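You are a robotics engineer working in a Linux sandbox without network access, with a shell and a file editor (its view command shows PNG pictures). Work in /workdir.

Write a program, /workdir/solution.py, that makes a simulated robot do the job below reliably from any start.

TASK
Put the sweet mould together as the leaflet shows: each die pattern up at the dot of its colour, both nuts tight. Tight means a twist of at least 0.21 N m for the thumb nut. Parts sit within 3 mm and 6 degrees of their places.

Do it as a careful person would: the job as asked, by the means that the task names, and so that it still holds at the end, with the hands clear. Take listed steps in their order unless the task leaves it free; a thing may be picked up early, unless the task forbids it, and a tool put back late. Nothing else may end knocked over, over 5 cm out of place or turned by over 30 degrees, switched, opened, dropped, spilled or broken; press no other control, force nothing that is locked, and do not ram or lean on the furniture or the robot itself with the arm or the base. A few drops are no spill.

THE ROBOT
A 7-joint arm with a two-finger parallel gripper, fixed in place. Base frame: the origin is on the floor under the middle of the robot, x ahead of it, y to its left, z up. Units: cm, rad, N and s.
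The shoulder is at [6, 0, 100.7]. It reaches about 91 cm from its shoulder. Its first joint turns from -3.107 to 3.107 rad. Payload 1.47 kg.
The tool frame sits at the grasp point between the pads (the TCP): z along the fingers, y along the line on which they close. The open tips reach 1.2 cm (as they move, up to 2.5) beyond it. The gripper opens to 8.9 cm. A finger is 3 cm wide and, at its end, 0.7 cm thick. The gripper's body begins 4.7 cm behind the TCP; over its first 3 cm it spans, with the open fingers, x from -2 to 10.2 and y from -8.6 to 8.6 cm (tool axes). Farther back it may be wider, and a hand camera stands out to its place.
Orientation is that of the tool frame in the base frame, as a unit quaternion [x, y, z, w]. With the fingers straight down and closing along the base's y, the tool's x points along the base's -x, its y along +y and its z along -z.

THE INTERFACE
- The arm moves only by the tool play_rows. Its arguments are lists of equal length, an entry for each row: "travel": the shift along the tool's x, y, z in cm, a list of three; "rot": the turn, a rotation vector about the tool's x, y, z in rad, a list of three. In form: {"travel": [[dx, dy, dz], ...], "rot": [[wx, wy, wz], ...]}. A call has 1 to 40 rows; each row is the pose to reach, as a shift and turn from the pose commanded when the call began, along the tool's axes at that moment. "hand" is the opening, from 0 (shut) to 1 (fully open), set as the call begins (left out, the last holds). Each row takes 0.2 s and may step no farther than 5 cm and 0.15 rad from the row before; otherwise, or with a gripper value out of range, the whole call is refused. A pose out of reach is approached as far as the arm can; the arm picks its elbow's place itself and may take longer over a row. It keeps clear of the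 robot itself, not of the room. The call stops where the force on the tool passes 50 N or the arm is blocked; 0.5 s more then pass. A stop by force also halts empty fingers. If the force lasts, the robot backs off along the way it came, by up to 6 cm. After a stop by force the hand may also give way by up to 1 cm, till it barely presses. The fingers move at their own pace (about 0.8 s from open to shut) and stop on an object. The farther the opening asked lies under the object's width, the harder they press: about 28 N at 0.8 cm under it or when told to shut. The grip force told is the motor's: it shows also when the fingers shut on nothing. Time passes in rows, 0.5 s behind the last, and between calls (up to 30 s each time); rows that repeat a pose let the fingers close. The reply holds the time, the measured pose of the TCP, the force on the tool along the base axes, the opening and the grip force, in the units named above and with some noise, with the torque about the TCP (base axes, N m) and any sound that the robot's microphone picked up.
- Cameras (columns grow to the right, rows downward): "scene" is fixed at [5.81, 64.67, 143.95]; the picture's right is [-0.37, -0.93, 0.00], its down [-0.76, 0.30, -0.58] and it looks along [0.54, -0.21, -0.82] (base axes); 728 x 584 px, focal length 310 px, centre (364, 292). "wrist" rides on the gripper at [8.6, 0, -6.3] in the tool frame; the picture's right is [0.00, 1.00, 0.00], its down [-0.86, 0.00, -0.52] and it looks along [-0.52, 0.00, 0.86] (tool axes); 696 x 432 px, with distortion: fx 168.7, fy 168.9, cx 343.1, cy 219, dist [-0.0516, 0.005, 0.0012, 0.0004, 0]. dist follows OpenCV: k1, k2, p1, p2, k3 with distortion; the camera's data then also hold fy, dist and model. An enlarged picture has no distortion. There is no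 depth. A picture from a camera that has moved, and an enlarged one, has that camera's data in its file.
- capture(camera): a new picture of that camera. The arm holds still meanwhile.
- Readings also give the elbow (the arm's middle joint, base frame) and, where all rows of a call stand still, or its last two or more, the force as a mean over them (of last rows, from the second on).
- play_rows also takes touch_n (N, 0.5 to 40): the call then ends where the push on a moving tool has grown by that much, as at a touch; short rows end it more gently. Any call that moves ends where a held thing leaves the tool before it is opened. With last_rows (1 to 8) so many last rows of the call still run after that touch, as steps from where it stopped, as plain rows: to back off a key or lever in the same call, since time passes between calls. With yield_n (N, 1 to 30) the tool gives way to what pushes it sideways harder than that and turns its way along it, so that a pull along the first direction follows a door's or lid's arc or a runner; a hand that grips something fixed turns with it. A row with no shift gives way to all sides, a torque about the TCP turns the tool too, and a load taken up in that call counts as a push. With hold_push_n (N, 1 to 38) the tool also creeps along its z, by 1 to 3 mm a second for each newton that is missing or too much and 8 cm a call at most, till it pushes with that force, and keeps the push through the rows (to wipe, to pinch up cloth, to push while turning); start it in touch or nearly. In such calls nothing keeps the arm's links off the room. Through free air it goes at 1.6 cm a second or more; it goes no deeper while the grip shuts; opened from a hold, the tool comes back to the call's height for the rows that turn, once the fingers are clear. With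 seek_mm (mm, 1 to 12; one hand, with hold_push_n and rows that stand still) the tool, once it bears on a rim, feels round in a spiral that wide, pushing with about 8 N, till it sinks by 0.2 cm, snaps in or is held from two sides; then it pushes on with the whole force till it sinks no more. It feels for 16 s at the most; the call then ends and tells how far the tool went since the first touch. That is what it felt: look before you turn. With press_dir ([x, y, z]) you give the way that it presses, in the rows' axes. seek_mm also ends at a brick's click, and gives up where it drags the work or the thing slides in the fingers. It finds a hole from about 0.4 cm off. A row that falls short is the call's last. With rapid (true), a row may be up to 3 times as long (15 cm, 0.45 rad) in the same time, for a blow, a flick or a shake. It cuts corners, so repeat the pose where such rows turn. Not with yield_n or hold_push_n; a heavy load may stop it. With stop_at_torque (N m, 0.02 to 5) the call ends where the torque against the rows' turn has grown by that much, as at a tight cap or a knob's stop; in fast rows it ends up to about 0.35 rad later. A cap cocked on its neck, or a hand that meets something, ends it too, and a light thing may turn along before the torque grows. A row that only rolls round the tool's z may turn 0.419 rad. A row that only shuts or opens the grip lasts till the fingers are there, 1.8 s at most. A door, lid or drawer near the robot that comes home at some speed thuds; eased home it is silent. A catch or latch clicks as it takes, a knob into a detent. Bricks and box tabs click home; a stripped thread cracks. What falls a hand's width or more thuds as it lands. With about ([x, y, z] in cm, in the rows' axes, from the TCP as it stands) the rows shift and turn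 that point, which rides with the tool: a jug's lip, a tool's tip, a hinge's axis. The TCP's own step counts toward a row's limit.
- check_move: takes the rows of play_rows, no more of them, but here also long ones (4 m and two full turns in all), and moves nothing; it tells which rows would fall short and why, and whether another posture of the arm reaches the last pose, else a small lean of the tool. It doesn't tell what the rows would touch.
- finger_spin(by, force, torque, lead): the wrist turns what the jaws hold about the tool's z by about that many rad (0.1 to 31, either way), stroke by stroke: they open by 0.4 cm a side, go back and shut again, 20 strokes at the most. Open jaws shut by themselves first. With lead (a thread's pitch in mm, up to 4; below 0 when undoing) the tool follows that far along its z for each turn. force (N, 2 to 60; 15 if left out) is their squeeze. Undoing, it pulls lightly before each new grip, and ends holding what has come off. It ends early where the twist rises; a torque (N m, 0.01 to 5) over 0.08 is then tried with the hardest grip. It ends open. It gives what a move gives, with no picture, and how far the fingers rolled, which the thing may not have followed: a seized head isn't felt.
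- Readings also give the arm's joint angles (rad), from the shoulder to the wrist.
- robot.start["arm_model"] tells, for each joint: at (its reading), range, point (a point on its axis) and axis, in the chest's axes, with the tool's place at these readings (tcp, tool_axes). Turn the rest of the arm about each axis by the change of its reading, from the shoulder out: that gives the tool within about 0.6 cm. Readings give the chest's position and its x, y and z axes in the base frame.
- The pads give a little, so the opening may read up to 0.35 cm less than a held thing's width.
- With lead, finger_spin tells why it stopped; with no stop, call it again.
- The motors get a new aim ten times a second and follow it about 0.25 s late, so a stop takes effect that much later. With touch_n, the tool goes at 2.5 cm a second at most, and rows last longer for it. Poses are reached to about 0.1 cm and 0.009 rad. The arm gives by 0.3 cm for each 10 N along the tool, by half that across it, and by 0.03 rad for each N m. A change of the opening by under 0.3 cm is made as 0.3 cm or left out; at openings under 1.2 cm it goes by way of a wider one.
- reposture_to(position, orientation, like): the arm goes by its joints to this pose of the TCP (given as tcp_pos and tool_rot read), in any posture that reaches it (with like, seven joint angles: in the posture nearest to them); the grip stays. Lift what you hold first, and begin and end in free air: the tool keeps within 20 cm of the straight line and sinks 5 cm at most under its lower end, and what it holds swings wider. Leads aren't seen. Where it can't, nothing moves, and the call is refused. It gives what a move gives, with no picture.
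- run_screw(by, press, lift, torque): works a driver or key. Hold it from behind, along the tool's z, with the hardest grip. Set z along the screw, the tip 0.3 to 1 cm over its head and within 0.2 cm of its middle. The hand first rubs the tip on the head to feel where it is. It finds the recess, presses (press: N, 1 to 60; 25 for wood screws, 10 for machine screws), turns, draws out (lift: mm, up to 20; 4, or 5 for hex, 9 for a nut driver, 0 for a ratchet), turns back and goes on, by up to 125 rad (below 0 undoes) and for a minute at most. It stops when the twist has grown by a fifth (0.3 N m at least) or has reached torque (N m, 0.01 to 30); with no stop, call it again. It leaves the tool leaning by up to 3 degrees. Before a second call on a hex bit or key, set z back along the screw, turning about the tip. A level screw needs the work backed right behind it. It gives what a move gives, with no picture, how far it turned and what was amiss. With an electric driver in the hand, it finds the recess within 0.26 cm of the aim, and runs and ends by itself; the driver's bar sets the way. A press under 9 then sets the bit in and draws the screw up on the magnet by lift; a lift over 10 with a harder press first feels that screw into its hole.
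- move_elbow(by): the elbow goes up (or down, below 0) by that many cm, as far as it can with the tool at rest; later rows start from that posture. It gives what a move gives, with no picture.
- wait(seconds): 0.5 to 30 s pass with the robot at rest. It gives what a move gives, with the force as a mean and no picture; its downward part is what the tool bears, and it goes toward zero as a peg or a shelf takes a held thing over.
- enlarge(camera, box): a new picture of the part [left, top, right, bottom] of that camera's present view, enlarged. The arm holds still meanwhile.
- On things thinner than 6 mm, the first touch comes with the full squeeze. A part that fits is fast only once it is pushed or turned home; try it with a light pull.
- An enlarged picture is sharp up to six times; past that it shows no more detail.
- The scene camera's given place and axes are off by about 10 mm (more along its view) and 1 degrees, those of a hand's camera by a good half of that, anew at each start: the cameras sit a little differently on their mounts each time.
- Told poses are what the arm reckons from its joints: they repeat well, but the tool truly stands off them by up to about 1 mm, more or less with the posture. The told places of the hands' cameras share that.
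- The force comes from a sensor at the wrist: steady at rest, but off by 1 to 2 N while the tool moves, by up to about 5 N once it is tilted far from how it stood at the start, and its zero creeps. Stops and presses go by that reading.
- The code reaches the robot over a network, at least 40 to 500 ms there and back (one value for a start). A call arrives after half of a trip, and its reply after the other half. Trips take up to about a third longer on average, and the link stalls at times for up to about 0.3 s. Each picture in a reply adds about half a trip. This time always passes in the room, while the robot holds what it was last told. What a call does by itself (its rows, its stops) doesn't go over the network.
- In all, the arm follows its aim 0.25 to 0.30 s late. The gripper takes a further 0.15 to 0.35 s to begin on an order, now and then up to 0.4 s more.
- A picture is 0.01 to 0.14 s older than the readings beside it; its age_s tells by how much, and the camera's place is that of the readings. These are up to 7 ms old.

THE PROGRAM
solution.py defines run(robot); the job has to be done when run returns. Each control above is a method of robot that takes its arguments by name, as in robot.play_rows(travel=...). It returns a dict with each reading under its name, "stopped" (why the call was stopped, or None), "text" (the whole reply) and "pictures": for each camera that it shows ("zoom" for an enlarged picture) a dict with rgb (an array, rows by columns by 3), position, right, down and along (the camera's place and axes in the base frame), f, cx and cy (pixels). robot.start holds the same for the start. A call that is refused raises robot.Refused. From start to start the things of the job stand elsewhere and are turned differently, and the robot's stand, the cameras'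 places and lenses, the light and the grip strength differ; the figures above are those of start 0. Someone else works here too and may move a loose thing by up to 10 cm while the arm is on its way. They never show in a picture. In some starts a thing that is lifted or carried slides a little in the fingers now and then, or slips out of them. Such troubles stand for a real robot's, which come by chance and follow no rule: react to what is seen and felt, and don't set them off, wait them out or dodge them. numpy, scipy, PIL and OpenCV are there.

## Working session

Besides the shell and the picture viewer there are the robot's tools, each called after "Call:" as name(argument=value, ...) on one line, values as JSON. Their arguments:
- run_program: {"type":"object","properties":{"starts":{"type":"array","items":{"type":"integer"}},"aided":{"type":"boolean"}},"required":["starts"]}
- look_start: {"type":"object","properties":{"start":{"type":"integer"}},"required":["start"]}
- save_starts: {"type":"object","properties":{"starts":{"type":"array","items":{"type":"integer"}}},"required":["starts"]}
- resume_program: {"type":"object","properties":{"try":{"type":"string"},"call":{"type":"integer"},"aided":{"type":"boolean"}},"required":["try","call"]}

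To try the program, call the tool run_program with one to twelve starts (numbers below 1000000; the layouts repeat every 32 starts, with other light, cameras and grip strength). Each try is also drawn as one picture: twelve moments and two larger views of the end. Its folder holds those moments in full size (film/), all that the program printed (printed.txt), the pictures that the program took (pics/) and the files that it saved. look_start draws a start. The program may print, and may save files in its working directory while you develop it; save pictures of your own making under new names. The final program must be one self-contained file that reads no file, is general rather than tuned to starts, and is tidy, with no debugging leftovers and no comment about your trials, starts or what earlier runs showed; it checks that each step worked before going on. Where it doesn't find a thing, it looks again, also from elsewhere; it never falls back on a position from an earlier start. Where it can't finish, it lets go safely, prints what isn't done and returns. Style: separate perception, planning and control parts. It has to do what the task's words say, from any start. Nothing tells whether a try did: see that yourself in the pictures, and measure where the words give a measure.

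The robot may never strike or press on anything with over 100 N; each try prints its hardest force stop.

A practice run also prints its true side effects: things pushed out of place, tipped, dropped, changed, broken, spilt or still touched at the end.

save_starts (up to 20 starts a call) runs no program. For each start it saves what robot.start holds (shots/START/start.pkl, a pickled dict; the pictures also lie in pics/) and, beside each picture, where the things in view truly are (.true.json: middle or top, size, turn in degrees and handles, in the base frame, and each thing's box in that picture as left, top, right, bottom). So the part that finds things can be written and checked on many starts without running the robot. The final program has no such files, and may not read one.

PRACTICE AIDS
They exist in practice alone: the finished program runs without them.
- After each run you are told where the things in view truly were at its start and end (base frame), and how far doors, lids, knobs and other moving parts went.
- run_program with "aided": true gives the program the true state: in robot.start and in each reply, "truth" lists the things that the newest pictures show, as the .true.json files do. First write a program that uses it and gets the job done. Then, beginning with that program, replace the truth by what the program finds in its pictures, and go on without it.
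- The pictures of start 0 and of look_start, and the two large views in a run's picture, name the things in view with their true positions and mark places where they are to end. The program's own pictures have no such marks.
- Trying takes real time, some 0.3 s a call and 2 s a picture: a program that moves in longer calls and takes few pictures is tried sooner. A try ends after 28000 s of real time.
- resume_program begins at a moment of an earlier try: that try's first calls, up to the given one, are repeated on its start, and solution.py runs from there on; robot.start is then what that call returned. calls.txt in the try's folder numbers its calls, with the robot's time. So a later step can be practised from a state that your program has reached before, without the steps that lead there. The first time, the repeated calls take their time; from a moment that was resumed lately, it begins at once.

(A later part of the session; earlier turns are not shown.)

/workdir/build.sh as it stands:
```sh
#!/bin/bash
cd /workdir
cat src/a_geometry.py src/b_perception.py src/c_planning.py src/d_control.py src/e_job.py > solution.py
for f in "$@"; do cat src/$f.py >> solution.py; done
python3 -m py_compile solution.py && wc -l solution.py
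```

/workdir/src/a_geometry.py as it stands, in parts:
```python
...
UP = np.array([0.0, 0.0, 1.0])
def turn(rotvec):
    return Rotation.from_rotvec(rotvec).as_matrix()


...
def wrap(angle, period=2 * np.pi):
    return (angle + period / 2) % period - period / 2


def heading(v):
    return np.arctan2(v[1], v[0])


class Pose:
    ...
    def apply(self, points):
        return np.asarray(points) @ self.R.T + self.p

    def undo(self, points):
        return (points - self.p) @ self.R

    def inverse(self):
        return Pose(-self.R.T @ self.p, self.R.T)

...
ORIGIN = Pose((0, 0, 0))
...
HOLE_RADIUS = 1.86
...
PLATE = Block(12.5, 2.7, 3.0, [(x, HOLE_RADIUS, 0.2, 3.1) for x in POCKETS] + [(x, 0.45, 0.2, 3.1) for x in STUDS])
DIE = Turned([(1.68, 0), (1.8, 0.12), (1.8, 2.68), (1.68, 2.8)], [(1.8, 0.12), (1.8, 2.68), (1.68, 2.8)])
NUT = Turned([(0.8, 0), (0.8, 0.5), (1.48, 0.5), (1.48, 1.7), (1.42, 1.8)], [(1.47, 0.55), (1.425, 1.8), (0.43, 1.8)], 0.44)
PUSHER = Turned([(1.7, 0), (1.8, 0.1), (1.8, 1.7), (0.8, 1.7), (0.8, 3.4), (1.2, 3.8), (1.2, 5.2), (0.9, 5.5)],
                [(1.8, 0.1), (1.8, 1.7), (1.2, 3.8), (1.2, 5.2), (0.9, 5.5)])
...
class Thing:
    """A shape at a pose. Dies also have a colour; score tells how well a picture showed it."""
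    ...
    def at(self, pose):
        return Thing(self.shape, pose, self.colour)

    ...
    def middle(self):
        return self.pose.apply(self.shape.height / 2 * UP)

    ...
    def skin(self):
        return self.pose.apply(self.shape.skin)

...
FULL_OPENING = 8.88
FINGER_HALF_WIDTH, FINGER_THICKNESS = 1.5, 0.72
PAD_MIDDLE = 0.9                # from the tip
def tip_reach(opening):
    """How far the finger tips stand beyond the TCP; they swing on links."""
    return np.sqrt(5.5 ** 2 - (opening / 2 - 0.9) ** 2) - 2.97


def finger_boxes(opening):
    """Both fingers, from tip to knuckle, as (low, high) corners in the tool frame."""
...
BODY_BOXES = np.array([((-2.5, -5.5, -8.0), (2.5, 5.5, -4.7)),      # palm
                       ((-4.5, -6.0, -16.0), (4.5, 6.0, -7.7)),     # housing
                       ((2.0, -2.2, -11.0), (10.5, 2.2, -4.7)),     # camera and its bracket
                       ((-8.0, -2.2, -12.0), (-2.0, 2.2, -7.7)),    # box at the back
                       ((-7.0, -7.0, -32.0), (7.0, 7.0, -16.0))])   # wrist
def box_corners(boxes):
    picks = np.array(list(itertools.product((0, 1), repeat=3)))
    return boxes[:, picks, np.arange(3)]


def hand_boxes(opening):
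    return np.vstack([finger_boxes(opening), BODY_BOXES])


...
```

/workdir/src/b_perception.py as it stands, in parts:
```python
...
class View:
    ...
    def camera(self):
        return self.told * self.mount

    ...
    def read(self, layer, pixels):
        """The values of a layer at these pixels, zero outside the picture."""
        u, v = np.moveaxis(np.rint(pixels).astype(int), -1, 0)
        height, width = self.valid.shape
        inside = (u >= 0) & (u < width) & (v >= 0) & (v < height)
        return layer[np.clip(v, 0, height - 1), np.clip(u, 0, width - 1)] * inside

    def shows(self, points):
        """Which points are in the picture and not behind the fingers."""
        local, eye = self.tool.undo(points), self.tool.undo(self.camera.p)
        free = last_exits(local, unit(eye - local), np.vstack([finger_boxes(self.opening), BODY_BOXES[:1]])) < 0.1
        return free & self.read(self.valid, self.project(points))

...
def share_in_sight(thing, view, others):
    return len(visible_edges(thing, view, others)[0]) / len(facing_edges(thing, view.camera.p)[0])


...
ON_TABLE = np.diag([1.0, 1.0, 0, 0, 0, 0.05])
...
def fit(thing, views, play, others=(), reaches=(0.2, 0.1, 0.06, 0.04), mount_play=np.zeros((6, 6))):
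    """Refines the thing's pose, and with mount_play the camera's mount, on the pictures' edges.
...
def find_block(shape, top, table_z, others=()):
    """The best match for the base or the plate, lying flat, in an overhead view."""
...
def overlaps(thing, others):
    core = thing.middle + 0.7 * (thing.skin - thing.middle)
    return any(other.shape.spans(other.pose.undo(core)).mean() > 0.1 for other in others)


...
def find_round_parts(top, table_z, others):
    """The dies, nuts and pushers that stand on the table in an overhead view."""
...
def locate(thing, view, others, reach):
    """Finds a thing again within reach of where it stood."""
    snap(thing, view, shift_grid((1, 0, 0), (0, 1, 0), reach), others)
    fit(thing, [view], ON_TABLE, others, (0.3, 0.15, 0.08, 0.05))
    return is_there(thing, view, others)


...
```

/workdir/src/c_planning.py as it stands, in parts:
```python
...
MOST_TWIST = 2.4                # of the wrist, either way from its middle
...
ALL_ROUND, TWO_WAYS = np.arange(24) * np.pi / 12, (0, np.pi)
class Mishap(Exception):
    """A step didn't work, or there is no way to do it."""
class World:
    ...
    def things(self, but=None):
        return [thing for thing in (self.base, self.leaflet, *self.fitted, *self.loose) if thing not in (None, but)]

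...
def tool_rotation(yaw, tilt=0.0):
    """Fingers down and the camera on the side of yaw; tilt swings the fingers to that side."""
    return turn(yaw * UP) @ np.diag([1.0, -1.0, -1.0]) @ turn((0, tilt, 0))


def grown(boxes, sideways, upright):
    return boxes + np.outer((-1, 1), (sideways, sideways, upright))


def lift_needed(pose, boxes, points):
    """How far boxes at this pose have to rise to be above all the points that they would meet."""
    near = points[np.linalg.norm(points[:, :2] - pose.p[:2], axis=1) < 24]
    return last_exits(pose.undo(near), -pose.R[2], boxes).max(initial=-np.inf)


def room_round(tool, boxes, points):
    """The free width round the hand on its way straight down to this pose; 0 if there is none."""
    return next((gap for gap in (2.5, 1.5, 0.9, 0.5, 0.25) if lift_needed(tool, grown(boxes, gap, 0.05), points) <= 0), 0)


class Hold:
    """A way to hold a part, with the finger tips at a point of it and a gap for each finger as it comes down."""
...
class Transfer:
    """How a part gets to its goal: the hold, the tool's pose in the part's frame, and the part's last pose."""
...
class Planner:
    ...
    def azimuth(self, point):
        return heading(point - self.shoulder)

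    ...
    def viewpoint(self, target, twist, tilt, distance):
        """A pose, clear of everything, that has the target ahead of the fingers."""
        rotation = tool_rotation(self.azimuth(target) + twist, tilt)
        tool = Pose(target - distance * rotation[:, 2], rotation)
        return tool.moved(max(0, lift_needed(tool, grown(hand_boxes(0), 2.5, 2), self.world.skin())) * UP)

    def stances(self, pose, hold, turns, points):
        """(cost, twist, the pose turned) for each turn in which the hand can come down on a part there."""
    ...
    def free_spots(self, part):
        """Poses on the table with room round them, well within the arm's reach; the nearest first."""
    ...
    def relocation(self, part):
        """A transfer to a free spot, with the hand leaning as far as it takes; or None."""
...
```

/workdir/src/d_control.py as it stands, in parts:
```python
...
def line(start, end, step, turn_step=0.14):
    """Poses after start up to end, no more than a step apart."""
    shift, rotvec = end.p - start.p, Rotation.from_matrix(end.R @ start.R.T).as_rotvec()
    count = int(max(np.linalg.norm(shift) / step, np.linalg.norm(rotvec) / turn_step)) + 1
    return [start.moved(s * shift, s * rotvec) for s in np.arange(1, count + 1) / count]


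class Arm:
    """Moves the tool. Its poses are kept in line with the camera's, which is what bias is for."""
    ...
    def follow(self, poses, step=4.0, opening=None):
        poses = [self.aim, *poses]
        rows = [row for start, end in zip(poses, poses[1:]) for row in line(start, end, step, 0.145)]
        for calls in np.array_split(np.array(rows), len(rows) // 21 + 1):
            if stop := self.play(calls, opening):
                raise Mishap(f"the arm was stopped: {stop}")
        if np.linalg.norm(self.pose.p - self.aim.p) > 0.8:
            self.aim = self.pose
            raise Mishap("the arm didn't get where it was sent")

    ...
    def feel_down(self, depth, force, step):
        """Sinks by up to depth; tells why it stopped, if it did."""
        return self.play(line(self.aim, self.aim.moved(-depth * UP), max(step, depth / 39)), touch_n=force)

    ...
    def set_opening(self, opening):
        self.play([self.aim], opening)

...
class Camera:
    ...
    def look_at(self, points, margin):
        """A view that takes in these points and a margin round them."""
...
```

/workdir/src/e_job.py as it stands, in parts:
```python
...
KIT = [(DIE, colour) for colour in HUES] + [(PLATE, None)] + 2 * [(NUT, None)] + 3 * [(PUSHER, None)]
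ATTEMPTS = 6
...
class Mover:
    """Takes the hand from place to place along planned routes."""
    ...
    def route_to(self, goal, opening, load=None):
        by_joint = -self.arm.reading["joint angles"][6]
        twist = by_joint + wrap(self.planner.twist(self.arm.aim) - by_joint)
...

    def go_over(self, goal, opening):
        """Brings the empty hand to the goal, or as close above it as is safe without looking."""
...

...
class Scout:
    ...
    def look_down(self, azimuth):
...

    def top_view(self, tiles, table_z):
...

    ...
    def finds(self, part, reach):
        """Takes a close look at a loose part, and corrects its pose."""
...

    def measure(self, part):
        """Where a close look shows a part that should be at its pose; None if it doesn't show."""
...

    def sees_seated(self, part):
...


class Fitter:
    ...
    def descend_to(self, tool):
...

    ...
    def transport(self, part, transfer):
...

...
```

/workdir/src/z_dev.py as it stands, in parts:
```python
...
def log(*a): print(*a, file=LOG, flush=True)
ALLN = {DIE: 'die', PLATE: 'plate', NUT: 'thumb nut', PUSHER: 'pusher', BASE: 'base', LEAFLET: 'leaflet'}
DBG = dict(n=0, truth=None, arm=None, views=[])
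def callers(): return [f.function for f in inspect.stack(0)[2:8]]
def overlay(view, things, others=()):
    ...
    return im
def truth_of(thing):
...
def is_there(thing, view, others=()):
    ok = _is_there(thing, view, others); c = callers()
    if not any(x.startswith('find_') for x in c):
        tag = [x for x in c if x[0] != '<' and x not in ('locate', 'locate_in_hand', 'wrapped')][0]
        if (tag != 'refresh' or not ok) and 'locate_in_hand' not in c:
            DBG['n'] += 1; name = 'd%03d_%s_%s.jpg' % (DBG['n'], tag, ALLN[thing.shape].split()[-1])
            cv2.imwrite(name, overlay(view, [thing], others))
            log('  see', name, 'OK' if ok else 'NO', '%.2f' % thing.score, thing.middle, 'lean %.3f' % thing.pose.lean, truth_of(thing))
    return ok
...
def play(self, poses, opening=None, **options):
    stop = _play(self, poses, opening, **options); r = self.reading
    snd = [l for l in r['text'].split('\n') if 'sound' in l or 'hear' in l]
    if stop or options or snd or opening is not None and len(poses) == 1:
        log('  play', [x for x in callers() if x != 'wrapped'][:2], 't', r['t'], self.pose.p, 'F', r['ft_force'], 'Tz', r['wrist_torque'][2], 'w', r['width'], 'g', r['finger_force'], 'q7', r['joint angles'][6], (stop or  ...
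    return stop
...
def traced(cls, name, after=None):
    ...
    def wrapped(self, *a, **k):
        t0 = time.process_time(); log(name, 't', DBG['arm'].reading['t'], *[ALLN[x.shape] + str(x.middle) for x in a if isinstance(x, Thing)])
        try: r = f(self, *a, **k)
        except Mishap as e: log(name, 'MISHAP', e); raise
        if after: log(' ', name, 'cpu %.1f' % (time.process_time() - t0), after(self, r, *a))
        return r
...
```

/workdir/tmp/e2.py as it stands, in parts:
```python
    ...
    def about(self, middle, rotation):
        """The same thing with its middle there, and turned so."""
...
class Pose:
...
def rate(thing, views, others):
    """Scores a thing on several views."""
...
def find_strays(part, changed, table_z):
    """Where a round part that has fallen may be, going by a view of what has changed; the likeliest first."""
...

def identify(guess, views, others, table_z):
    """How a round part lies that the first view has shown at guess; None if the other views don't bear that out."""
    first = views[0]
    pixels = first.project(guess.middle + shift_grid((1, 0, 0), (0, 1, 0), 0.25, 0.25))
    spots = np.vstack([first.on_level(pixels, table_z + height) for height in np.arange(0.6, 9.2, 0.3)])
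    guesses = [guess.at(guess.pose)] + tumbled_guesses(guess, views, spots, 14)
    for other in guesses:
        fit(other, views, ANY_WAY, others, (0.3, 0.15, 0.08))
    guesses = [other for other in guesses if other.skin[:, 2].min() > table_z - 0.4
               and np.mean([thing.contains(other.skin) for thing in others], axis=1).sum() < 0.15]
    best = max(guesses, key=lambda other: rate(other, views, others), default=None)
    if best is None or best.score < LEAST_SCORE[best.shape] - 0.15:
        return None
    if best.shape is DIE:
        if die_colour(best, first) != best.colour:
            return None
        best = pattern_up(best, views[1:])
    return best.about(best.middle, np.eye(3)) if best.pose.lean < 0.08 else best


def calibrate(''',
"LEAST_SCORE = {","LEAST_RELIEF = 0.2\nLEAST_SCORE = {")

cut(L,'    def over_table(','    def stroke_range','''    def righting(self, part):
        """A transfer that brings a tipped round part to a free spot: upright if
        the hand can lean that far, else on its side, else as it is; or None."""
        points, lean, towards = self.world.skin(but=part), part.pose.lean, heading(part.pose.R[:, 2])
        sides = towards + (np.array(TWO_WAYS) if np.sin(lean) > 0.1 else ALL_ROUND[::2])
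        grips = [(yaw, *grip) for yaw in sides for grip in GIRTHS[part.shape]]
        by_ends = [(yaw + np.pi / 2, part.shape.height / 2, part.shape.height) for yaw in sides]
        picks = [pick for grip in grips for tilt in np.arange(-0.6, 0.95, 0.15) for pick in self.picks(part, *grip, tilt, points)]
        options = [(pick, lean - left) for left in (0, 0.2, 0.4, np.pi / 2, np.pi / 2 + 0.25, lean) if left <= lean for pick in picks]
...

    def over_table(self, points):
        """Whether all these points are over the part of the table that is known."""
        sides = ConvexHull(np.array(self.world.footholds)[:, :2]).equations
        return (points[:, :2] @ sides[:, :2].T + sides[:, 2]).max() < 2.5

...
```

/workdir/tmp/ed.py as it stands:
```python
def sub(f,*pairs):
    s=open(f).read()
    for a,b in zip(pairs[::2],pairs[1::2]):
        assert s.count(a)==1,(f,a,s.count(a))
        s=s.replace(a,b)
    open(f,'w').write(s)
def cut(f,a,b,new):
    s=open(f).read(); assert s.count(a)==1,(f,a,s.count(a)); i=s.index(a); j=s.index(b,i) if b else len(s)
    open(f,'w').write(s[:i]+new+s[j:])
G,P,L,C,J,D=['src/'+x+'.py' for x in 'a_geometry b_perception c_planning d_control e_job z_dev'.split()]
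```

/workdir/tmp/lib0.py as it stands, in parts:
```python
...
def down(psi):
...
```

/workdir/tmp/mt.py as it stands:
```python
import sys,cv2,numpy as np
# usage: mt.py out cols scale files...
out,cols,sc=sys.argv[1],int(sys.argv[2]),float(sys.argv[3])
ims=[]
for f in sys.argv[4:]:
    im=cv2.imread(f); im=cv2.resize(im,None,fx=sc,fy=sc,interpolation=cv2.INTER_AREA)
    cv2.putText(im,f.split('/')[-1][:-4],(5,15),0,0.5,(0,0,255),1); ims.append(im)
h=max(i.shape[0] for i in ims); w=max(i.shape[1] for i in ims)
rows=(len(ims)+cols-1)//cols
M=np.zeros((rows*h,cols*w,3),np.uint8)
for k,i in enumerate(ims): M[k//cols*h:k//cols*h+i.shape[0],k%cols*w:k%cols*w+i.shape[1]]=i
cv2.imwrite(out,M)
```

```bash
cd /workdir; python3 - <<'E'
s=open('tmp/e2.py').read()
i=s.index("    def righting(self, part):"); j=s.index("    def over_table(self, points):")
s=s[:i]+s[j:]
s+='''
cut(L,'class Hold:','class Transfer',"""class Hold:
    \\"\\"\\"A way to hold a part: the pose of the pads' middle on it, and a gap for each finger as it comes down.\\"\\"\\"

    def __init__(self, pads, width, gap, cost):
        self.tool = pads * Pose((0, 0, PAD_MIDDLE - tip_reach(width)))
        self.width, self.opening, self.cost = width, width + 2 * gap, cost
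        self.boxes = np.vstack([finger_boxes(width), hand_boxes(self.opening)])
        self.corners = box_corners(np.vstack([self.boxes, grown(BODY_BOXES, 0.7, 0.7)])).reshape(-1, 3)


GAPS = ((0.7, 0.0), (0.35, 0.5))                                            # and their costs
ROUND_HOLDS = {DIE: (1.45, 3.6), NUT: (0.47, 2.95), PUSHER: (3.4, 2.4)}     # height of the tips, width
GIRTHS = {DIE: (0.1, 2.7), NUT: (0.5, 1.7), PUSHER: (3.8, 5.2)}             # heights between which it is that wide


def holds_for(shape, tilt=0.0):
    \\"\\"\\"The holds for an upright part.\\"\\"\\"
    def pads(x, y, tips):
        return Pose((x, y, max(tips, 0.3 + FINGER_HALF_WIDTH * abs(np.sin(tilt))) + PAD_MIDDLE), tool_rotation(0, tilt))

    if shape is not PLATE:
        tips, width = ROUND_HOLDS[shape]
        return [Hold(pads(0, 0, tips), width, gap, cost) for gap, cost in GAPS]
    across = [Hold(pads(x, 0, 0.9), 2 * PLATE.half_y, gap, cost + 0.3 * abs(x))
              for gap, cost in GAPS for x in (0, -1.5, 1.5, -3, 3)]
    wall = PLATE.half_y - np.sqrt(HOLE_RADIUS ** 2 - FINGER_HALF_WIDTH ** 2)
    by_hole = [Hold(pads(0, side * (PLATE.half_y - wall / 2), 1.8), wall, 0.7, 2.5) for side in (-1, 1)]
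    return across + by_hole * (tilt == 0)


def tipped_holds(shape, lean):
    \\"\\"\\"The holds for a round part that leans so far: across it, or at a pinch by its ends.\\"\\"\\"
    level, width, holds = leaning(lean, 0).T, ROUND_HOLDS[shape][1], []
    girth = np.outer(np.arange(*GIRTHS[shape], 0.1), UP)
    for yaw, tilt, along, rise in itertools.product(TWO_WAYS, np.arange(-0.6, 0.95, 0.15), (0, 0.4, -0.4, 0.8, -0.8), (0, 0.4, 0.8)):
        pads = Pose(girth.mean(0) + along * UP + rise * level[:, 2], level @ tool_rotation(yaw, tilt))
        x, _, z = pads.undo(girth).T
        if np.sum((abs(x) < FINGER_HALF_WIDTH - 0.2) & (z < PAD_MIDDLE - 0.2) & (z > -2)) >= 8:
            holds += [Hold(pads, width, gap, cost + 0.5 * abs(along) + rise) for gap, cost in GAPS]
    if abs(lean - np.pi / 2) < 0.25:
        holds += [Hold(Pose(shape.height / 2 * UP, level @ tool_rotation(yaw)), shape.height, 0.7, 3)
                  for yaw in (np.pi / 2, -np.pi / 2)]
    return sorted(holds, key=lambda hold: hold.cost)


""")
cut(L,'    def stances(','    def free_spots',"""    def stances(self, part, hold, turns, points):
        \\"\\"\\"(cost, twist, the part's pose) for each turn of the part in which the hand can come down on it.\\"\\"\\"
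        found = []
        for angle in turns:
            pose = part.about(part.middle, turn(angle * UP) @ part.pose.R).pose
            tool = pose * hold.tool
            twist, reach_left = self.twist(tool), self.reach_left(tool)
            if (abs(twist) < MOST_TWIST and reach_left > (0.7 if len(turns) <= 2 else 1.5)
                    and (room := room_round(tool, hold.boxes, points))):
                camera_out = np.linalg.norm(tool.apply((10, 0, 0)) - self.world.base.pose.p)
                cost = 1 / room + 1 / reach_left + max(0, abs(twist) - 1.9) + 0.01 * camera_out + (np.pi - tool.lean) ** 2
                found.append((cost + self.whim * self.dice.random(), twist, pose))
        return found

    def clears_table(self, pose, hold):
        tool = pose * hold.tool
        return tool.lean > np.pi - 0.95 and tool.apply(hold.corners)[:, 2].min() > self.world.table_z + 0.2

    def best_transfer(self, part, goal, holds, pick_turns, goal_turns):
        points, best = self.world.skin(but=part), (np.inf, None)
        for hold in holds:
            if hold.cost + 1.3 > best[0] or not self.clears_table(part.pose, hold) or not self.clears_table(goal, hold):
                continue
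            picks = self.stances(part, hold, pick_turns, points)
            places = self.stances(part.at(goal), hold, goal_turns, points) if picks else []
            for (pick_cost, pick_twist, pick), (place_cost, place_twist, place) in itertools.product(picks, places):
                cost = hold.cost + pick_cost + place_cost + 0.25 * abs(pick_twist - place_twist)
                if cost < best[0]:
                    turned = part.pose.inverse() * pick
                    best = cost, Transfer(hold, turned * hold.tool, place * turned.inverse())
        return best[1]

    def transfer(self, part, goal):
        \\"\\"\\"The best way to bring an upright part to the goal, or None.\\"\\"\\"
        turns = TWO_WAYS if part.shape is PLATE else ALL_ROUND
        return self.best_transfer(part, goal, holds_for(part.shape), turns, TWO_WAYS)

""")
sub(L,"if transfer := self.transfer(part, spot, tilt, turns):","if transfer := self.best_transfer(part, spot, holds_for(part.shape, tilt), turns, turns):",
"    def over_table(","""    def righting(self, part):
        \\"\\"\\"A transfer that brings a tipped round part to a free spot: so near upright that it will
        stand, if the hand can lean that far, else on its side; or None.\\"\\"\\"
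        lean, holds = part.pose.lean, tipped_holds(part.shape, part.pose.lean)
        pick_turns = (0,) if np.sin(lean) > 0.05 else ALL_ROUND[::3]
        for left in (0, 0.2, 0.4, np.pi / 2, np.pi / 2 + 0.2, np.pi / 2 + 0.45, lean):
            for spot in itertools.islice(self.free_spots(part), 0, 30, 6):
                goal = part.about(spot.p, leaning(left, 0))
                goal = goal.pose.moved((self.world.table_z - goal.skin[:, 2].min()) * UP)
                if transfer := self.best_transfer(part, goal, holds, pick_turns, ALL_ROUND[::2]):
                    return transfer
        return None

    def over_table(""",
"        self.world, self.shoulder = world, shoulder\\n","        self.world, self.shoulder = world, shoulder\\n        self.whim, self.dice = 0.0, np.random.default_rng(0)    # varies the choice of holds after a mishap\\n")
sub(P,"    return best.about(best.middle, np.eye(3)) if best.pose.lean < 0.08 else best",
"""    lean = best.pose.lean if np.sin(best.pose.lean) > 0.08 else np.pi * round(best.pose.lean / np.pi)
    return best.about(best.middle, leaning(lean, heading(best.pose.R[:, 2])))""")

cut(J,'    def still_needed','    def finds',"""    def missing(self):
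        kinds = list(KIT)
        for part in self.world.fitted + self.world.loose:
            kinds.remove(part.kind)
        return kinds

    def survey(self):
        \\"\\"\\"Finds the parts that stand on the table anew, from as many places as that takes.\\"\\"\\"
        world, found = self.world, []
        world.loose = []
        fixed, needs_plate = world.things(), (PLATE, None) in self.missing()
        for count, offset in enumerate((0.3, -0.3, 0, -0.75, 0.75)):
            top = self.top_view(self.look_down(self.planner.azimuth(world.base.middle) + offset), world.table_z)
            plate = needs_plate and find_block(PLATE, top, world.table_z, fixed)
            plates = [plate] if plate else []
            found += plates + find_round_parts(top, world.table_z, fixed + plates)
            world.loose = []
            for part in sorted(found, key=lambda part: -part.score):
                if (part.kind in self.missing() and not overlaps(part, world.loose)
                        and abs(world.base.pose.undo(part.middle)[0]) < 55):
                    world.loose.append(part)
            if count and not self.missing():
                break
        world.footholds += [part.pose.p for part in world.loose]

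    def inspect(self, guess, changed):
        \\"\\"\\"Looks at a round part from several sides; gives it as it truly lies, or None.\\"\\"\\"
        views = [changed]
        along = wrap(heading(guess.pose.R[:, 2]) - self.planner.azimuth(guess.middle), np.pi)
        for twist in sorted((along, along - np.copysign(2.0, along), along + np.copysign(2.0, along) if abs(along) < 0.4 else 0)):
            self.mover.go_over(self.planner.viewpoint(guess.middle, twist, -0.15, 13), 0)
            views.append(self.camera.look_at(guess.skin, 3.5))
        return identify(guess, views, self.world.things(), self.world.table_z)

    def find_fallen(self, changed):
        \\"\\"\\"Finds out how the round parts lie that have come to be where the table has changed.\\"\\"\\"
        world = self.world
        moved = [part for part in world.loose if part.shape is not PLATE and changed.shows(part.middle[None])[0]]
        world.loose = [part for part in world.loose if part not in moved]
        for shape, colour in self.missing():
            guesses = [part for part in moved if part.kind == (shape, colour) and not overlaps(part, world.loose)]
            for guess in itertools.chain(guesses, find_strays(Thing(shape, ORIGIN, colour), changed, world.table_z)):
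                if shape is not PLATE and not overlaps(guess, world.loose) and (part := self.inspect(guess, changed)):
                    world.loose.append(part)
                    break

    def refresh(self):
        \\"\\"\\"Checks from above that the loose parts are where they were, and looks for them again if not.\\"\\"\\"
        world = self.world
        top = self.top_view(self.look_down(self.planner.azimuth(world.base.middle)), world.table_z)
        if self.missing() or not all(locate(part.at(part.pose), top, world.things(but=part), 0.4) for part in world.loose
                                     if share_in_sight(part, top, world.things(but=part)) > 0.6):
            self.survey()
            if self.tidy_view:
                self.find_fallen(changes(top, self.tidy_view, world.table_z))
        if not self.missing() and all(abs(part.pose.p[2] - world.table_z) < 0.3 for part in world.loose):
            self.tidy_view = top

""")
sub(J,"= world, planner, mover, camera\\n","= world, planner, mover, camera\\n        self.tidy_view = None   # the last overhead view in which all loose parts stood on the table\\n",
"            fit(world.leaflet, tiles, ON_TABLE, [base], (0.7, 0.4, 0.2))\\n","            fit(world.leaflet, tiles, ON_TABLE, [base], (0.7, 0.4, 0.2))\\n            world.footholds += list(world.leaflet.pose.apply([(-15, 0, 0), (15, 0, 0)]))\\n",
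"                self.world.loose = []\\n        raise","                self.world.loose, self.fitter.planner.whim = [], 0.4 * attempt\\n        raise",
"        for _ in range(ATTEMPTS):\\n            try:\\n                return action","        self.fitter.planner.whim = 0.0\\n        for attempt in range(ATTEMPTS):\\n            try:\\n                return action",
"ATTEMPTS = 6","ATTEMPTS = 7")
cut(J,'    def pick(','    def check_grip',"""    def grip(self, part, hold):
        self.arm.set_opening(0)
        if abs(self.arm.width - hold.width) > 0.5:
            self.arm.set_opening(hold.opening)
            raise Mishap("the fingers didn't get hold of it")
        self.hold, self.held, self.in_hand = hold, part, self.arm.pose.inverse() * part.pose

    def pick(self, part, transfer):
        arm, hold = self.arm, transfer.hold
        self.mover.go_over(part.pose * transfer.grasp, hold.opening)
        for clearance in (lift_needed(part.pose * transfer.grasp, grown(hold.boxes, 3, 0.7), part.skin), 0):
            if not self.scout.finds(part, 1.2, 0.7):
                raise Mishap("it isn't where it was")
            self.descend_to((part.pose * transfer.grasp).moved(clearance * UP))
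        self.grip(part, hold)
        if self.scout.finds(part, 0.5, 0.45):
            self.in_hand = arm.pose.inverse() * part.pose

""")
cut(J,'    def finds(','    def measure(',"""    def finds(self, part, reach, leeway):
        \\"\\"\\"Takes a close look at a loose part, and corrects its pose if it is there within the leeway.\\"\\"\\"
        view, seen = self.camera.look_at(part.skin, reach + 0.6), part.at(part.pose)
        found = locate(seen, view, self.world.things(but=part), reach) and np.linalg.norm(seen.middle - part.middle) < leeway
        if found:
            part.pose = seen.pose
        return found

""")
cut(J,'    def let_go(','    def grip_nut',"""    def put_down(self):
        \\"\\"\\"Lowers what is held till it bears, and lets go.\\"\\"\\"
        arm, part, self.held = self.arm, self.held, None
        part.pose = arm.pose * self.in_hand
        arm.feel_down(part.skin[:, 2].min() - self.world.table_z + 0.4, 5, 0.2)
        arm.set_opening(max(arm.width, self.hold.width) + 1.4)

    def turn_up(self, part, transfer):
        \\"\\"\\"Brings a tipped part to a free spot, where it is looked for anew.\\"\\"\\"
        self.mover.go_over(part.pose * transfer.grasp, transfer.hold.opening)
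        self.descend_to(part.pose * transfer.grasp)
        self.grip(part, transfer.hold)
        self.mover.carry_over(transfer.goal * transfer.grasp, part)
        self.put_down()
        self.world.loose.remove(part)

    def let_go(self):
        \\"\\"\\"Frees the hand after a mishap: a held part is set down on the table first.\\"\\"\\"
        arm, part = self.arm, self.held
        if part and arm.width > 0.5:
            part.pose = arm.pose * self.in_hand
            with suppress(Mishap, StopIteration):
                self.mover.carry_over(next(self.planner.free_spots(part)) * self.in_hand.inverse(), part)
        if part and arm.width > 0.5:
            self.put_down()
        self.held = None

    def install(self, wanted):
        \\"\\"\\"Brings a part to the pose of wanted; first stands it up or moves it within reach, if need be.\\"\\"\\"
        world, planner = self.world, self.planner
        for _ in range(5):
            self.scout.refresh()
            parts = sorted((part for part in world.loose if part.kind == wanted.kind),
                           key=lambda part: np.linalg.norm(part.middle - wanted.middle))
            if not parts:
                raise Mishap("it can't be found")
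            if tipped := [part for part in world.loose if part.pose.lean > 0.01]:
                if transfer := planner.righting(tipped[0]):
                    self.turn_up(tipped[0], transfer)
                    continue
            for part in parts:
                if part.pose.lean < 0.01 and self.seat(part, wanted.pose):
                    world.loose.remove(part)
                    world.fitted.append(part)
                    return part
            if parts[0] in tipped or not (transfer := planner.relocation(parts[0])):
                break
            self.transport(parts[0], transfer)
        raise Mishap("the hand can't get at it")

""")
sub(J,"    def put_down(","""    def seat(self, part, goal):
        \\"\\"\\"Brings an upright part to the goal, and checks it there; False if the hand has no way to.\\"\\"\\"
        if np.linalg.norm(part.pose.p - goal.p) < 0.25:
            part.pose = goal
            self.mover.go_over(self.planner.viewpoint(part.middle, 0, 0, 6), FULL_OPENING)
        elif transfer := self.planner.transfer(part, goal):
            self.transport(part, transfer)
            self.arm.rise(3.5)
        else:
            return False
        if not self.scout.sees_seated(part):
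            raise Mishap("it doesn't sit in its place")
        return True

    def put_down(""")
sub(P,"    strays = []\\n    for label","    strays = []\\n    for label",
"    return sorted((stray for stray in strays if stray.score > 0.3), key=lambda stray: -stray.score)","    yield from sorted((stray for stray in strays if stray.score > 0.3), key=lambda stray: -stray.score)[:3]")
'''
open('tmp/e2.py','w').write(s)
E
python3 tmp/e2.py
cat >> src/z_dev.py <<'E'
traced(Planner, 'righting', lambda s, r, part: r and 'lean %.2f -> %.2f at %s w %.1f open %.1f toollean %.2f %.2f twists %.2f %.2f' % (part.pose.lean, r.goal.lean, r.goal.p, r.hold.width, r.hold.opening, np.pi - (part.pose * r.grasp).lean, np.pi - (r.goal * r.grasp).lean, s.twist(part.pose * r.grasp), s.twist(r.goal * r.grasp)))
traced(Fitter, 'turn_up')
_follow = Arm.follow
def follow(self, poses, *a, **k):
    try: _follow(self, poses, *a, **k)
    except Mishap as e:
        if "didn't get" in str(e): log('  SHORT', self.pose.p, poses[-1].p, self.reading['joint angles'], self.reading['text'].split('\n')[-2:])
        raise
Arm.follow = follow
def dump(tag, obj):
    DBG['n'] += 1; name = 'd%03d_%s' % (DBG['n'], tag); pickle.dump(obj, open(name + '.pkl', 'wb')); return name
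def V(v): return dict(image=np.uint8(np.clip(v.image + .5, 0, 255)), told=(v.told.p, v.told.R), mount=(v.mount.p, v.mount.R), focal=v.focal, centre=v.centre, tool=(v.tool.p, v.tool.R), opening=v.opening, valid=v.valid)
def TH(t): return (ALLN[t.shape], t.pose.p, t.pose.R, t.colour)
_changes = changes
def changes(top, before, table_z):
    r = _changes(top, before, table_z); name = dump('changes', dict(top=V(top), before=V(before), z=table_z, truth=DBG['truth']))
    im = top.image[:, :, ::-1].copy(); im[~r.valid] *= .45; cv2.imwrite(name + '.jpg', im); log('  changes', name, r.valid.sum() / 100)
    return r
_identify = identify
def identify(guess, views, others, table_z):
    name = dump('identify', dict(guess=TH(guess), views=[V(v) for v in views], others=[TH(o) for o in others], z=table_z, truth=DBG['truth']))
    t0 = time.process_time(); r = _identify(guess, views, others, table_z)
    log('  identify', name, 'cpu %.1f' % (time.process_time() - t0), 'guess', guess.middle, '%.2f lean %.0f' % (guess.score, np.degrees(guess.pose.lean)), '->', r and '%s %.2f lean %.0f %s' % (r.middle, rate(r, views, others), np.degrees(r.pose.lean), truth_of(r)) or 'NO ' + truth_of(guess))
    ims = [overlay(v, [r or guess], others) for v in views[1:]]
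    cv2.imwrite(name + '.jpg', np.hstack([cv2.resize(i, (int(i.shape[1] * 300 / i.shape[0]), 300)) for i in ims]))
    return r
_relief = relief
def relief(die, view):
    r = _relief(die, view)
    if r[1] > .3: log('    relief lean %.0f: %.2f facing %.2f' % (np.degrees(die.pose.lean), *r))
    return r
E
cat > src/z_drop.py <<'E'
# ---- dev only: drops parts on purpose ----
RNG = np.random.default_rng(int(time.time())); DROPPED = {}
_carry = Mover.carry_over
def carry_over(self, goal, load):
    key = (load.kind, len(self.planner.world.fitted))
    if load.shape in DROP_SHAPES and 'seat' in callers() and DROPPED.get(key, 0) < 1:
        DROPPED[key] = DROPPED.get(key, 0) + 1
        route = self.route_to(goal, 0, load); w = self.planner.world
        rel = self.arm.aim.inverse() * load.pose
        fine = [q for a, b in zip(route, route[1:]) for q in line(a, b, .3)]
        near = [k for k, q in enumerate(fine) if np.isfinite(lift_needed(q * rel, load.shape.box * (.8, .8, 1), w.base.skin))]
        k = RNG.integers(near[0], len(fine) - 1)
        self.arm.follow(route[:1], 1.0); self.arm.follow(fine[:k:5] + [fine[k]], 1.6)
        log('DROP', ALLN[load.shape], w.base.pose.undo((self.arm.pose * rel).p), 'goal', w.base.pose.undo((goal * rel).p))
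        self.arm.play([self.arm.aim] * 3, self.arm.width + 1.2); self.arm.rise(4); self.arm.set_opening(0)
        raise Mishap('dropped on purpose')
    _carry(self, goal, load)
Mover.carry_over = carry_over
DROP_SHAPES = (DIE, NUT, PUSHER)
E
./build.sh z_dev z_drop
```

```text
1698 solution.py
```

Call:
run_program(starts=[33,13], aided=true)

```text
start 33: the program ran to its end; ended at 1050 s after 400 calls; force stops 0; side effects: none; picture: runs/019_start33/film.png
truly, at the start (base frame, cm): pink die middle [3.6, 56.7, 75.4], turned 26.0 degrees; green die middle [17.8, 47.9, 75.4], turned 139.0 degrees; yellow die middle [19.1, 56.8, 75.4], turned -150.0 degrees; mould plate middle [29.9, 31.6, 75.5], turned -49.0 degrees; wooden pusher middle [43.0, 49.0, 76.8], turned 16.0 degrees; wooden pusher middle [60.2, 27.7, 76.8], turned 120.0 degrees; wooden pusher middle [49.8, 11.8, 76.8], turned 123.0 degrees; thumb nut middle [41.5, 19.5, 74.9], turned -1.0 degrees; thumb nut middle [55.0, 30.8, 74.9], turned 52.0 degrees; mould leaflet middle [57.9, 59.8, 87.3], turned -45.0 degrees
truly, at the end (base frame, cm): pink die middle [38.7, 56.5, 75.8], turned -120.0 degrees; green die middle [17.8, 47.9, 75.4], turned 139.0 degrees; yellow die middle [19.1, 56.8, 75.4], turned -150.0 degrees; mould plate middle [29.9, 31.6, 75.5], turned -49.0 degrees; wooden pusher middle [43.0, 49.0, 76.8], turned 16.0 degrees; wooden pusher middle [60.2, 27.7, 76.8], turned 120.0 degrees; wooden pusher middle [49.8, 11.8, 76.8], turned 123.0 degrees; thumb nut middle [41.5, 19.5, 74.9], turned -1.0 degrees; thumb nut middle [55.0, 30.8, 74.9], turned 52.0 degrees; mould leaflet middle [57.9, 59.8, 87.3], turned -45.0 degrees
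fitting the pink die: dropped on purpose
[ WARN:0@135.325] global loadsave.cpp:1063 imwrite_ Unsupported depth image for selected encoder is fallbacked to CV_8U.
fitting the pink die: there is no free way for the hand
fitting the pink die: it can't be found
fitting the pink die: there is no free way for the hand
fitting the pink die: there is no free way for the hand
fitting the pink die: there is no free way for the hand
fitting the pink die: it can't be found
Not done: fitting the pink die, and the steps after it.

start 13: the program ran to its end; ended at 1027 s after 467 calls; force stops 0; side effects: none; picture: runs/019_start13/film.png
truly, at the start (base frame, cm): pink die middle [24.6, 61.8, 75.4], turned 152.0 degrees; green die middle [17.6, 55.8, 75.4], turned 146.0 degrees; yellow die middle [34.3, 62.1, 75.4], turned -70.0 degrees; mould plate middle [33.8, 37.8, 75.5], turned -47.0 degrees; wooden pusher middle [55.0, 43.6, 76.8], turned -34.0 degrees; wooden pusher middle [49.6, 26.1, 76.8], turned -27.0 degrees; wooden pusher middle [73.8, 28.6, 76.8], turned -132.0 degrees; thumb nut middle [58.9, 36.1, 74.9], turned -19.0 degrees; thumb nut middle [54.5, 8.9, 74.9], turned 169.0 degrees
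truly, at the end (base frame, cm): pink die middle [38.4, 48.2, 77.0], turned -159.0 degrees; green die middle [49.4, 59.8, 75.8], turned -129.0 degrees; yellow die middle [34.3, 62.1, 75.4], turned -70.0 degrees; mould plate middle [33.8, 37.8, 75.5], turned -47.0 degrees; wooden pusher middle [55.0, 43.6, 76.8], turned -34.0 degrees; wooden pusher middle [49.6, 26.1, 76.8], turned -27.0 degrees; wooden pusher middle [73.8, 28.6, 76.8], turned -132.0 degrees; thumb nut middle [58.9, 36.1, 74.9], turned -19.0 degrees; thumb nut middle [54.5, 8.9, 74.9], turned 169.0 degrees
fitting the pink die: dropped on purpose
[ WARN:0@131.216] global loadsave.cpp:1063 imwrite_ Unsupported depth image for selected encoder is fallbacked to CV_8U.
fitting the pink die: there is no free way for the hand
fitting the pink die: there is no free way for the hand
fitting the green die: dropped on purpose
fitting the green die: there is no free way for the hand
fitting the green die: the arm was stopped: stopped in row 11: the held thing left the tool; the commanded pose is now the measured one
fitting the green die: the arm was stopped: stopped in row 1: the held thing left the tool; the commanded pose is now the measured one
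fitting the green die: there is no free way for the hand
fitting the green die: there is no free way for the hand
fitting the green die: there is no free way for the hand
Not done: fitting the green die, and the steps after it.
```

```bash
cd /workdir; for s in 33 13; do echo == $s; grep -E "DROP|changes|identify|relief|righting|MISHAP|SHORT|turn_up|put_down" runs/019_start$s/log.txt | grep -v "^install\|^survey MIS" | cut -c1-210 | head -42; done
```

```text
== 33
DROP die [-6.521  2.08   6.208] goal [-5.485 -0.007  1.569]
  changes d011_changes 2592.72
  identify d012_identify cpu 2.6 guess [ 2.602 30.472 79.2  ] 0.97 lean 142 -> NO truth-err [-15.2  -17.43   3.8 ] tilt 0
    relief lean 39: 0.03 facing 0.42
    relief lean 39: 0.11 facing 0.80
  identify d013_identify cpu 4.6 guess [34.589 44.846 76.93 ] 0.88 lean 143 -> [34.63  44.712 77.715] 0.88 lean 141 truth-err [0.03 0.11 0.02] tilt 142
  identify d014_identify cpu 4.0 guess [55.031 30.884 74.873] 0.92 lean 0 -> [54.979 30.887 74.886] 0.91 lean 0 truth-err [-0.02  0.09 -0.01] tilt 0
righting t 214.3 die[34.63  44.712 77.715]
  righting cpu 30.3 lean 2.47 -> 1.57 at [37.216 56.97  75.773] w 3.6 open 5.0 toollean 0.15 0.75 twists -0.90 -1.59
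turn_up t 214.3 die[34.63  44.712 77.715]
  play ['feel_down', 'put_down'] t 272.7 [37.208 57.03  77.138] F [-0.2, -0.3, 0.6] Tz 0.05 w 3.61 g 27.3 q7 1.925 stopped in row 11: the force on the tool changed by as much as was ask []
  play ['set_opening', 'put_down'] t 274.4 [37.218 56.93  77.158] F [0.0, -0.4, -0.3] Tz 0.03 w 4.95 g 0.1 q7 1.927  []
  changes d015_changes 3751.77
  identify d016_identify cpu 3.6 guess [ 3.829 32.519 79.27 ] 0.95 lean 46 -> NO truth-err [-13.97 -15.38   3.87] tilt 0
  identify d017_identify cpu 3.5 guess [38.404 40.675 79.431] 0.93 lean 4 -> NO truth-err [ -0.3  -15.82   3.63] tilt 90
route MISHAP there is no free way for the hand
  changes d018_changes 1962.58
  identify d019_identify cpu 3.0 guess [42.603 48.337 78.914] 0.74 lean 157 -> NO truth-err [ 3.9  -8.16  3.11] tilt 90
  identify d020_identify cpu 4.6 guess [36.347 34.79  79.505] 0.45 lean 97 -> NO truth-err [ -2.35 -21.71   3.7 ] tilt 90
  identify d021_identify cpu 4.7 guess [20.176 41.309 79.219] 0.37 lean 130 -> NO truth-err [ 2.38 -6.59  3.82] tilt 0
  identify d022_identify cpu 5.3 guess [43.011 49.137 76.723] 0.79 lean 0 -> [42.972 49.108 76.717] 0.75 lean 0 truth-err [-0.03  0.11 -0.08] tilt 0
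  changes d023_changes 3735.83
route MISHAP there is no free way for the hand
  changes d024_changes 2524.52
  identify d025_identify cpu 4.5 guess [ 2.216 30.611 79.16 ] 0.98 lean 110 -> NO truth-err [-15.58 -17.29   3.76] tilt 0
route MISHAP there is no free way for the hand
  changes d026_changes 3775.02
  identify d027_identify cpu 3.7 guess [19.132 56.884 75.41 ] 0.89 lean 3 -> NO truth-err [0.03 0.08 0.01] tilt 0
route MISHAP there is no free way for the hand
  changes d028_changes 5658.96
  identify d029_identify cpu 5.3 guess [ 2.52  30.623 79.241] 0.97 lean 117 -> NO truth-err [-15.28 -17.28   3.84] tilt 0
  identify d030_identify cpu 2.7 guess [38.408 40.724 79.084] 0.97 lean 175 -> NO truth-err [ -0.29 -15.78   3.28] tilt 90
  identify d031_identify cpu 5.2 guess [42.997 49.187 75.903] 0.79 lean 166 -> NO truth-err [ 4.3  -7.31  0.1 ] tilt 90
  identify d032_identify cpu 5.0 guess [41.494 19.612 74.873] 0.94 lean 0 -> [41.493 19.64  74.918] 0.85 lean 0 truth-err [-0.01  0.14  0.02] tilt 0
  identify d033_identify cpu 7.0 guess [42.995 49.136 76.723] 0.80 lean 0 -> [42.956 49.132 76.722] 0.70 lean 0 truth-err [-0.04  0.13 -0.08] tilt 0
== 13
DROP die [-7.014 -3.288  7.959] goal [-5.501  0.061  1.651]
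  changes d011_changes 1740.2
    relief lean 0: 0.36 facing 0.82
    relief lean 0: 0.45 facing 0.81
    relief lean 0: 0.42 facing 0.81
  identify d012_identify cpu 4.7 guess [34.881 47.422 77.894] 0.97 lean 14 -> [34.931 47.028 78.288] 0.91 lean 0 truth-err [0.03 0.13 0.09] tilt 0
route MISHAP there is no free way for the hand
  changes d013_changes 1873.74
    relief lean 0: 0.40 facing 0.82
    relief lean 0: 0.44 facing 0.81
    relief lean 0: 0.35 facing 0.81
  identify d014_identify cpu 5.1 guess [34.754 47.359 77.844] 0.98 lean 166 -> [34.921 47.024 78.254] 0.92 lean 0 truth-err [0.02 0.12 0.05] tilt 0
route MISHAP there is no free way for the hand
  changes d015_changes 1357.69
  identify d016_identify cpu 4.4 guess [29.202 15.747 75.675] 0.98 lean 72 -> NO truth-err [ -5.7  -31.15  -2.53] tilt 0
    relief lean 1: 0.37 facing 0.80
    relief lean 1: 0.37 facing 0.79
    relief lean 1: 0.36 facing 0.80
  identify d017_identify cpu 5.5 guess [34.888 47.438 77.834] 0.98 lean 163 -> [34.912 47.031 78.283] 0.90 lean 0 truth-err [0.01 0.13 0.08] tilt 0
    relief lean 0: 0.41 facing 0.82
    relief lean 0: 0.37 facing 0.82
    relief lean 0: 0.40 facing 0.82
  identify d018_identify cpu 3.3 guess [17.848 55.668 75.461] 0.87 lean 0 -> [17.63  55.973 75.435] 0.86 lean 0 truth-err [0.03 0.17 0.04] tilt 0
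  identify d019_identify cpu 5.8 guess [49.764 26.208 76.811] 0.73 lean 0 -> [49.66  26.222 76.809] 0.63 lean 0 truth-err [0.06 0.12 0.01] tilt 0
DROP die [-0.146  0.558  5.694] goal [0.027 0.012 1.638]
  changes d029_changes 2059.75
  identify d030_identify cpu 3.2 guess [30.367 18.347 79.508] 0.98 lean 55 -> NO truth-err [-11.83 -25.95   1.71] tilt 89
  identify d031_identify cpu 5.0 guess [41.95  43.982 79.379] 0.84 lean 167 -> NO truth-err [-0.25 -0.32  1.58] tilt 89
route MISHAP there is no free way for the hand
  changes d032_changes 2314.42
  identify d033_identify cpu 4.5 guess [30.473 41.531 79.443] 0.96 lean 12 -> NO truth-err [-7.93 -6.67  2.44] tilt 0
  identify d034_identify cpu 3.6 guess [54.355  9.274 75.204] 0.87 lean 136 -> NO truth-err [ 12.16 -35.03  -2.6 ] tilt 89
    relief lean 17: 0.26 facing 0.96
    relief lean 17: 0.23 facing 0.78
    relief lean 17: 0.22 facing 0.66
  identify d035_identify cpu 5.2 guess [41.773 44.039 79.53 ] 0.84 lean 169 -> [42.252 44.403 77.699] 0.51 lean 17 truth-err [ 0.05  0.1  -0.1 ] tilt 89
  identify d036_identify cpu 3.6 guess [54.511  8.984 74.961] 0.97 lean 0 -> [54.523  8.971 74.909] 0.87 lean 0 truth-err [0.02 0.07 0.01] tilt 0
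  identify d037_identify cpu 6.2 guess [49.793 26.159 76.811] 0.75 lean 0 -> [49.674 26.183 76.772] 0.61 lean 0 truth-err [ 0.07  0.08 -0.03] tilt 0
righting t 763.0 die[42.252 44.403 77.699]
  righting cpu 22.4 lean 0.30 -> 0.00 at [28.051 58.429 74.061] w 3.6 open 5.0 toollean 0.00 0.30 twists -1.41 -1.22
turn_up t 763.0 die[42.252 44.403 77.699]
turn_up MISHAP the arm was stopped: stopped in row 11: the held thing left the tool; the commanded pose is now the measured one
```

```bash
cd /workdir; python3 tmp/mt.py tmp/m.jpg 3 0.45 runs/019_start33/d01[158]_changes.jpg runs/019_start13/d0{11,15,29}_changes.jpg; python3 tmp/mt.py tmp/m2.jpg 1 1 runs/019_start33/d013_identify.jpg runs/019_start13/d035_identify.jpg
```

```text
(no output)
```

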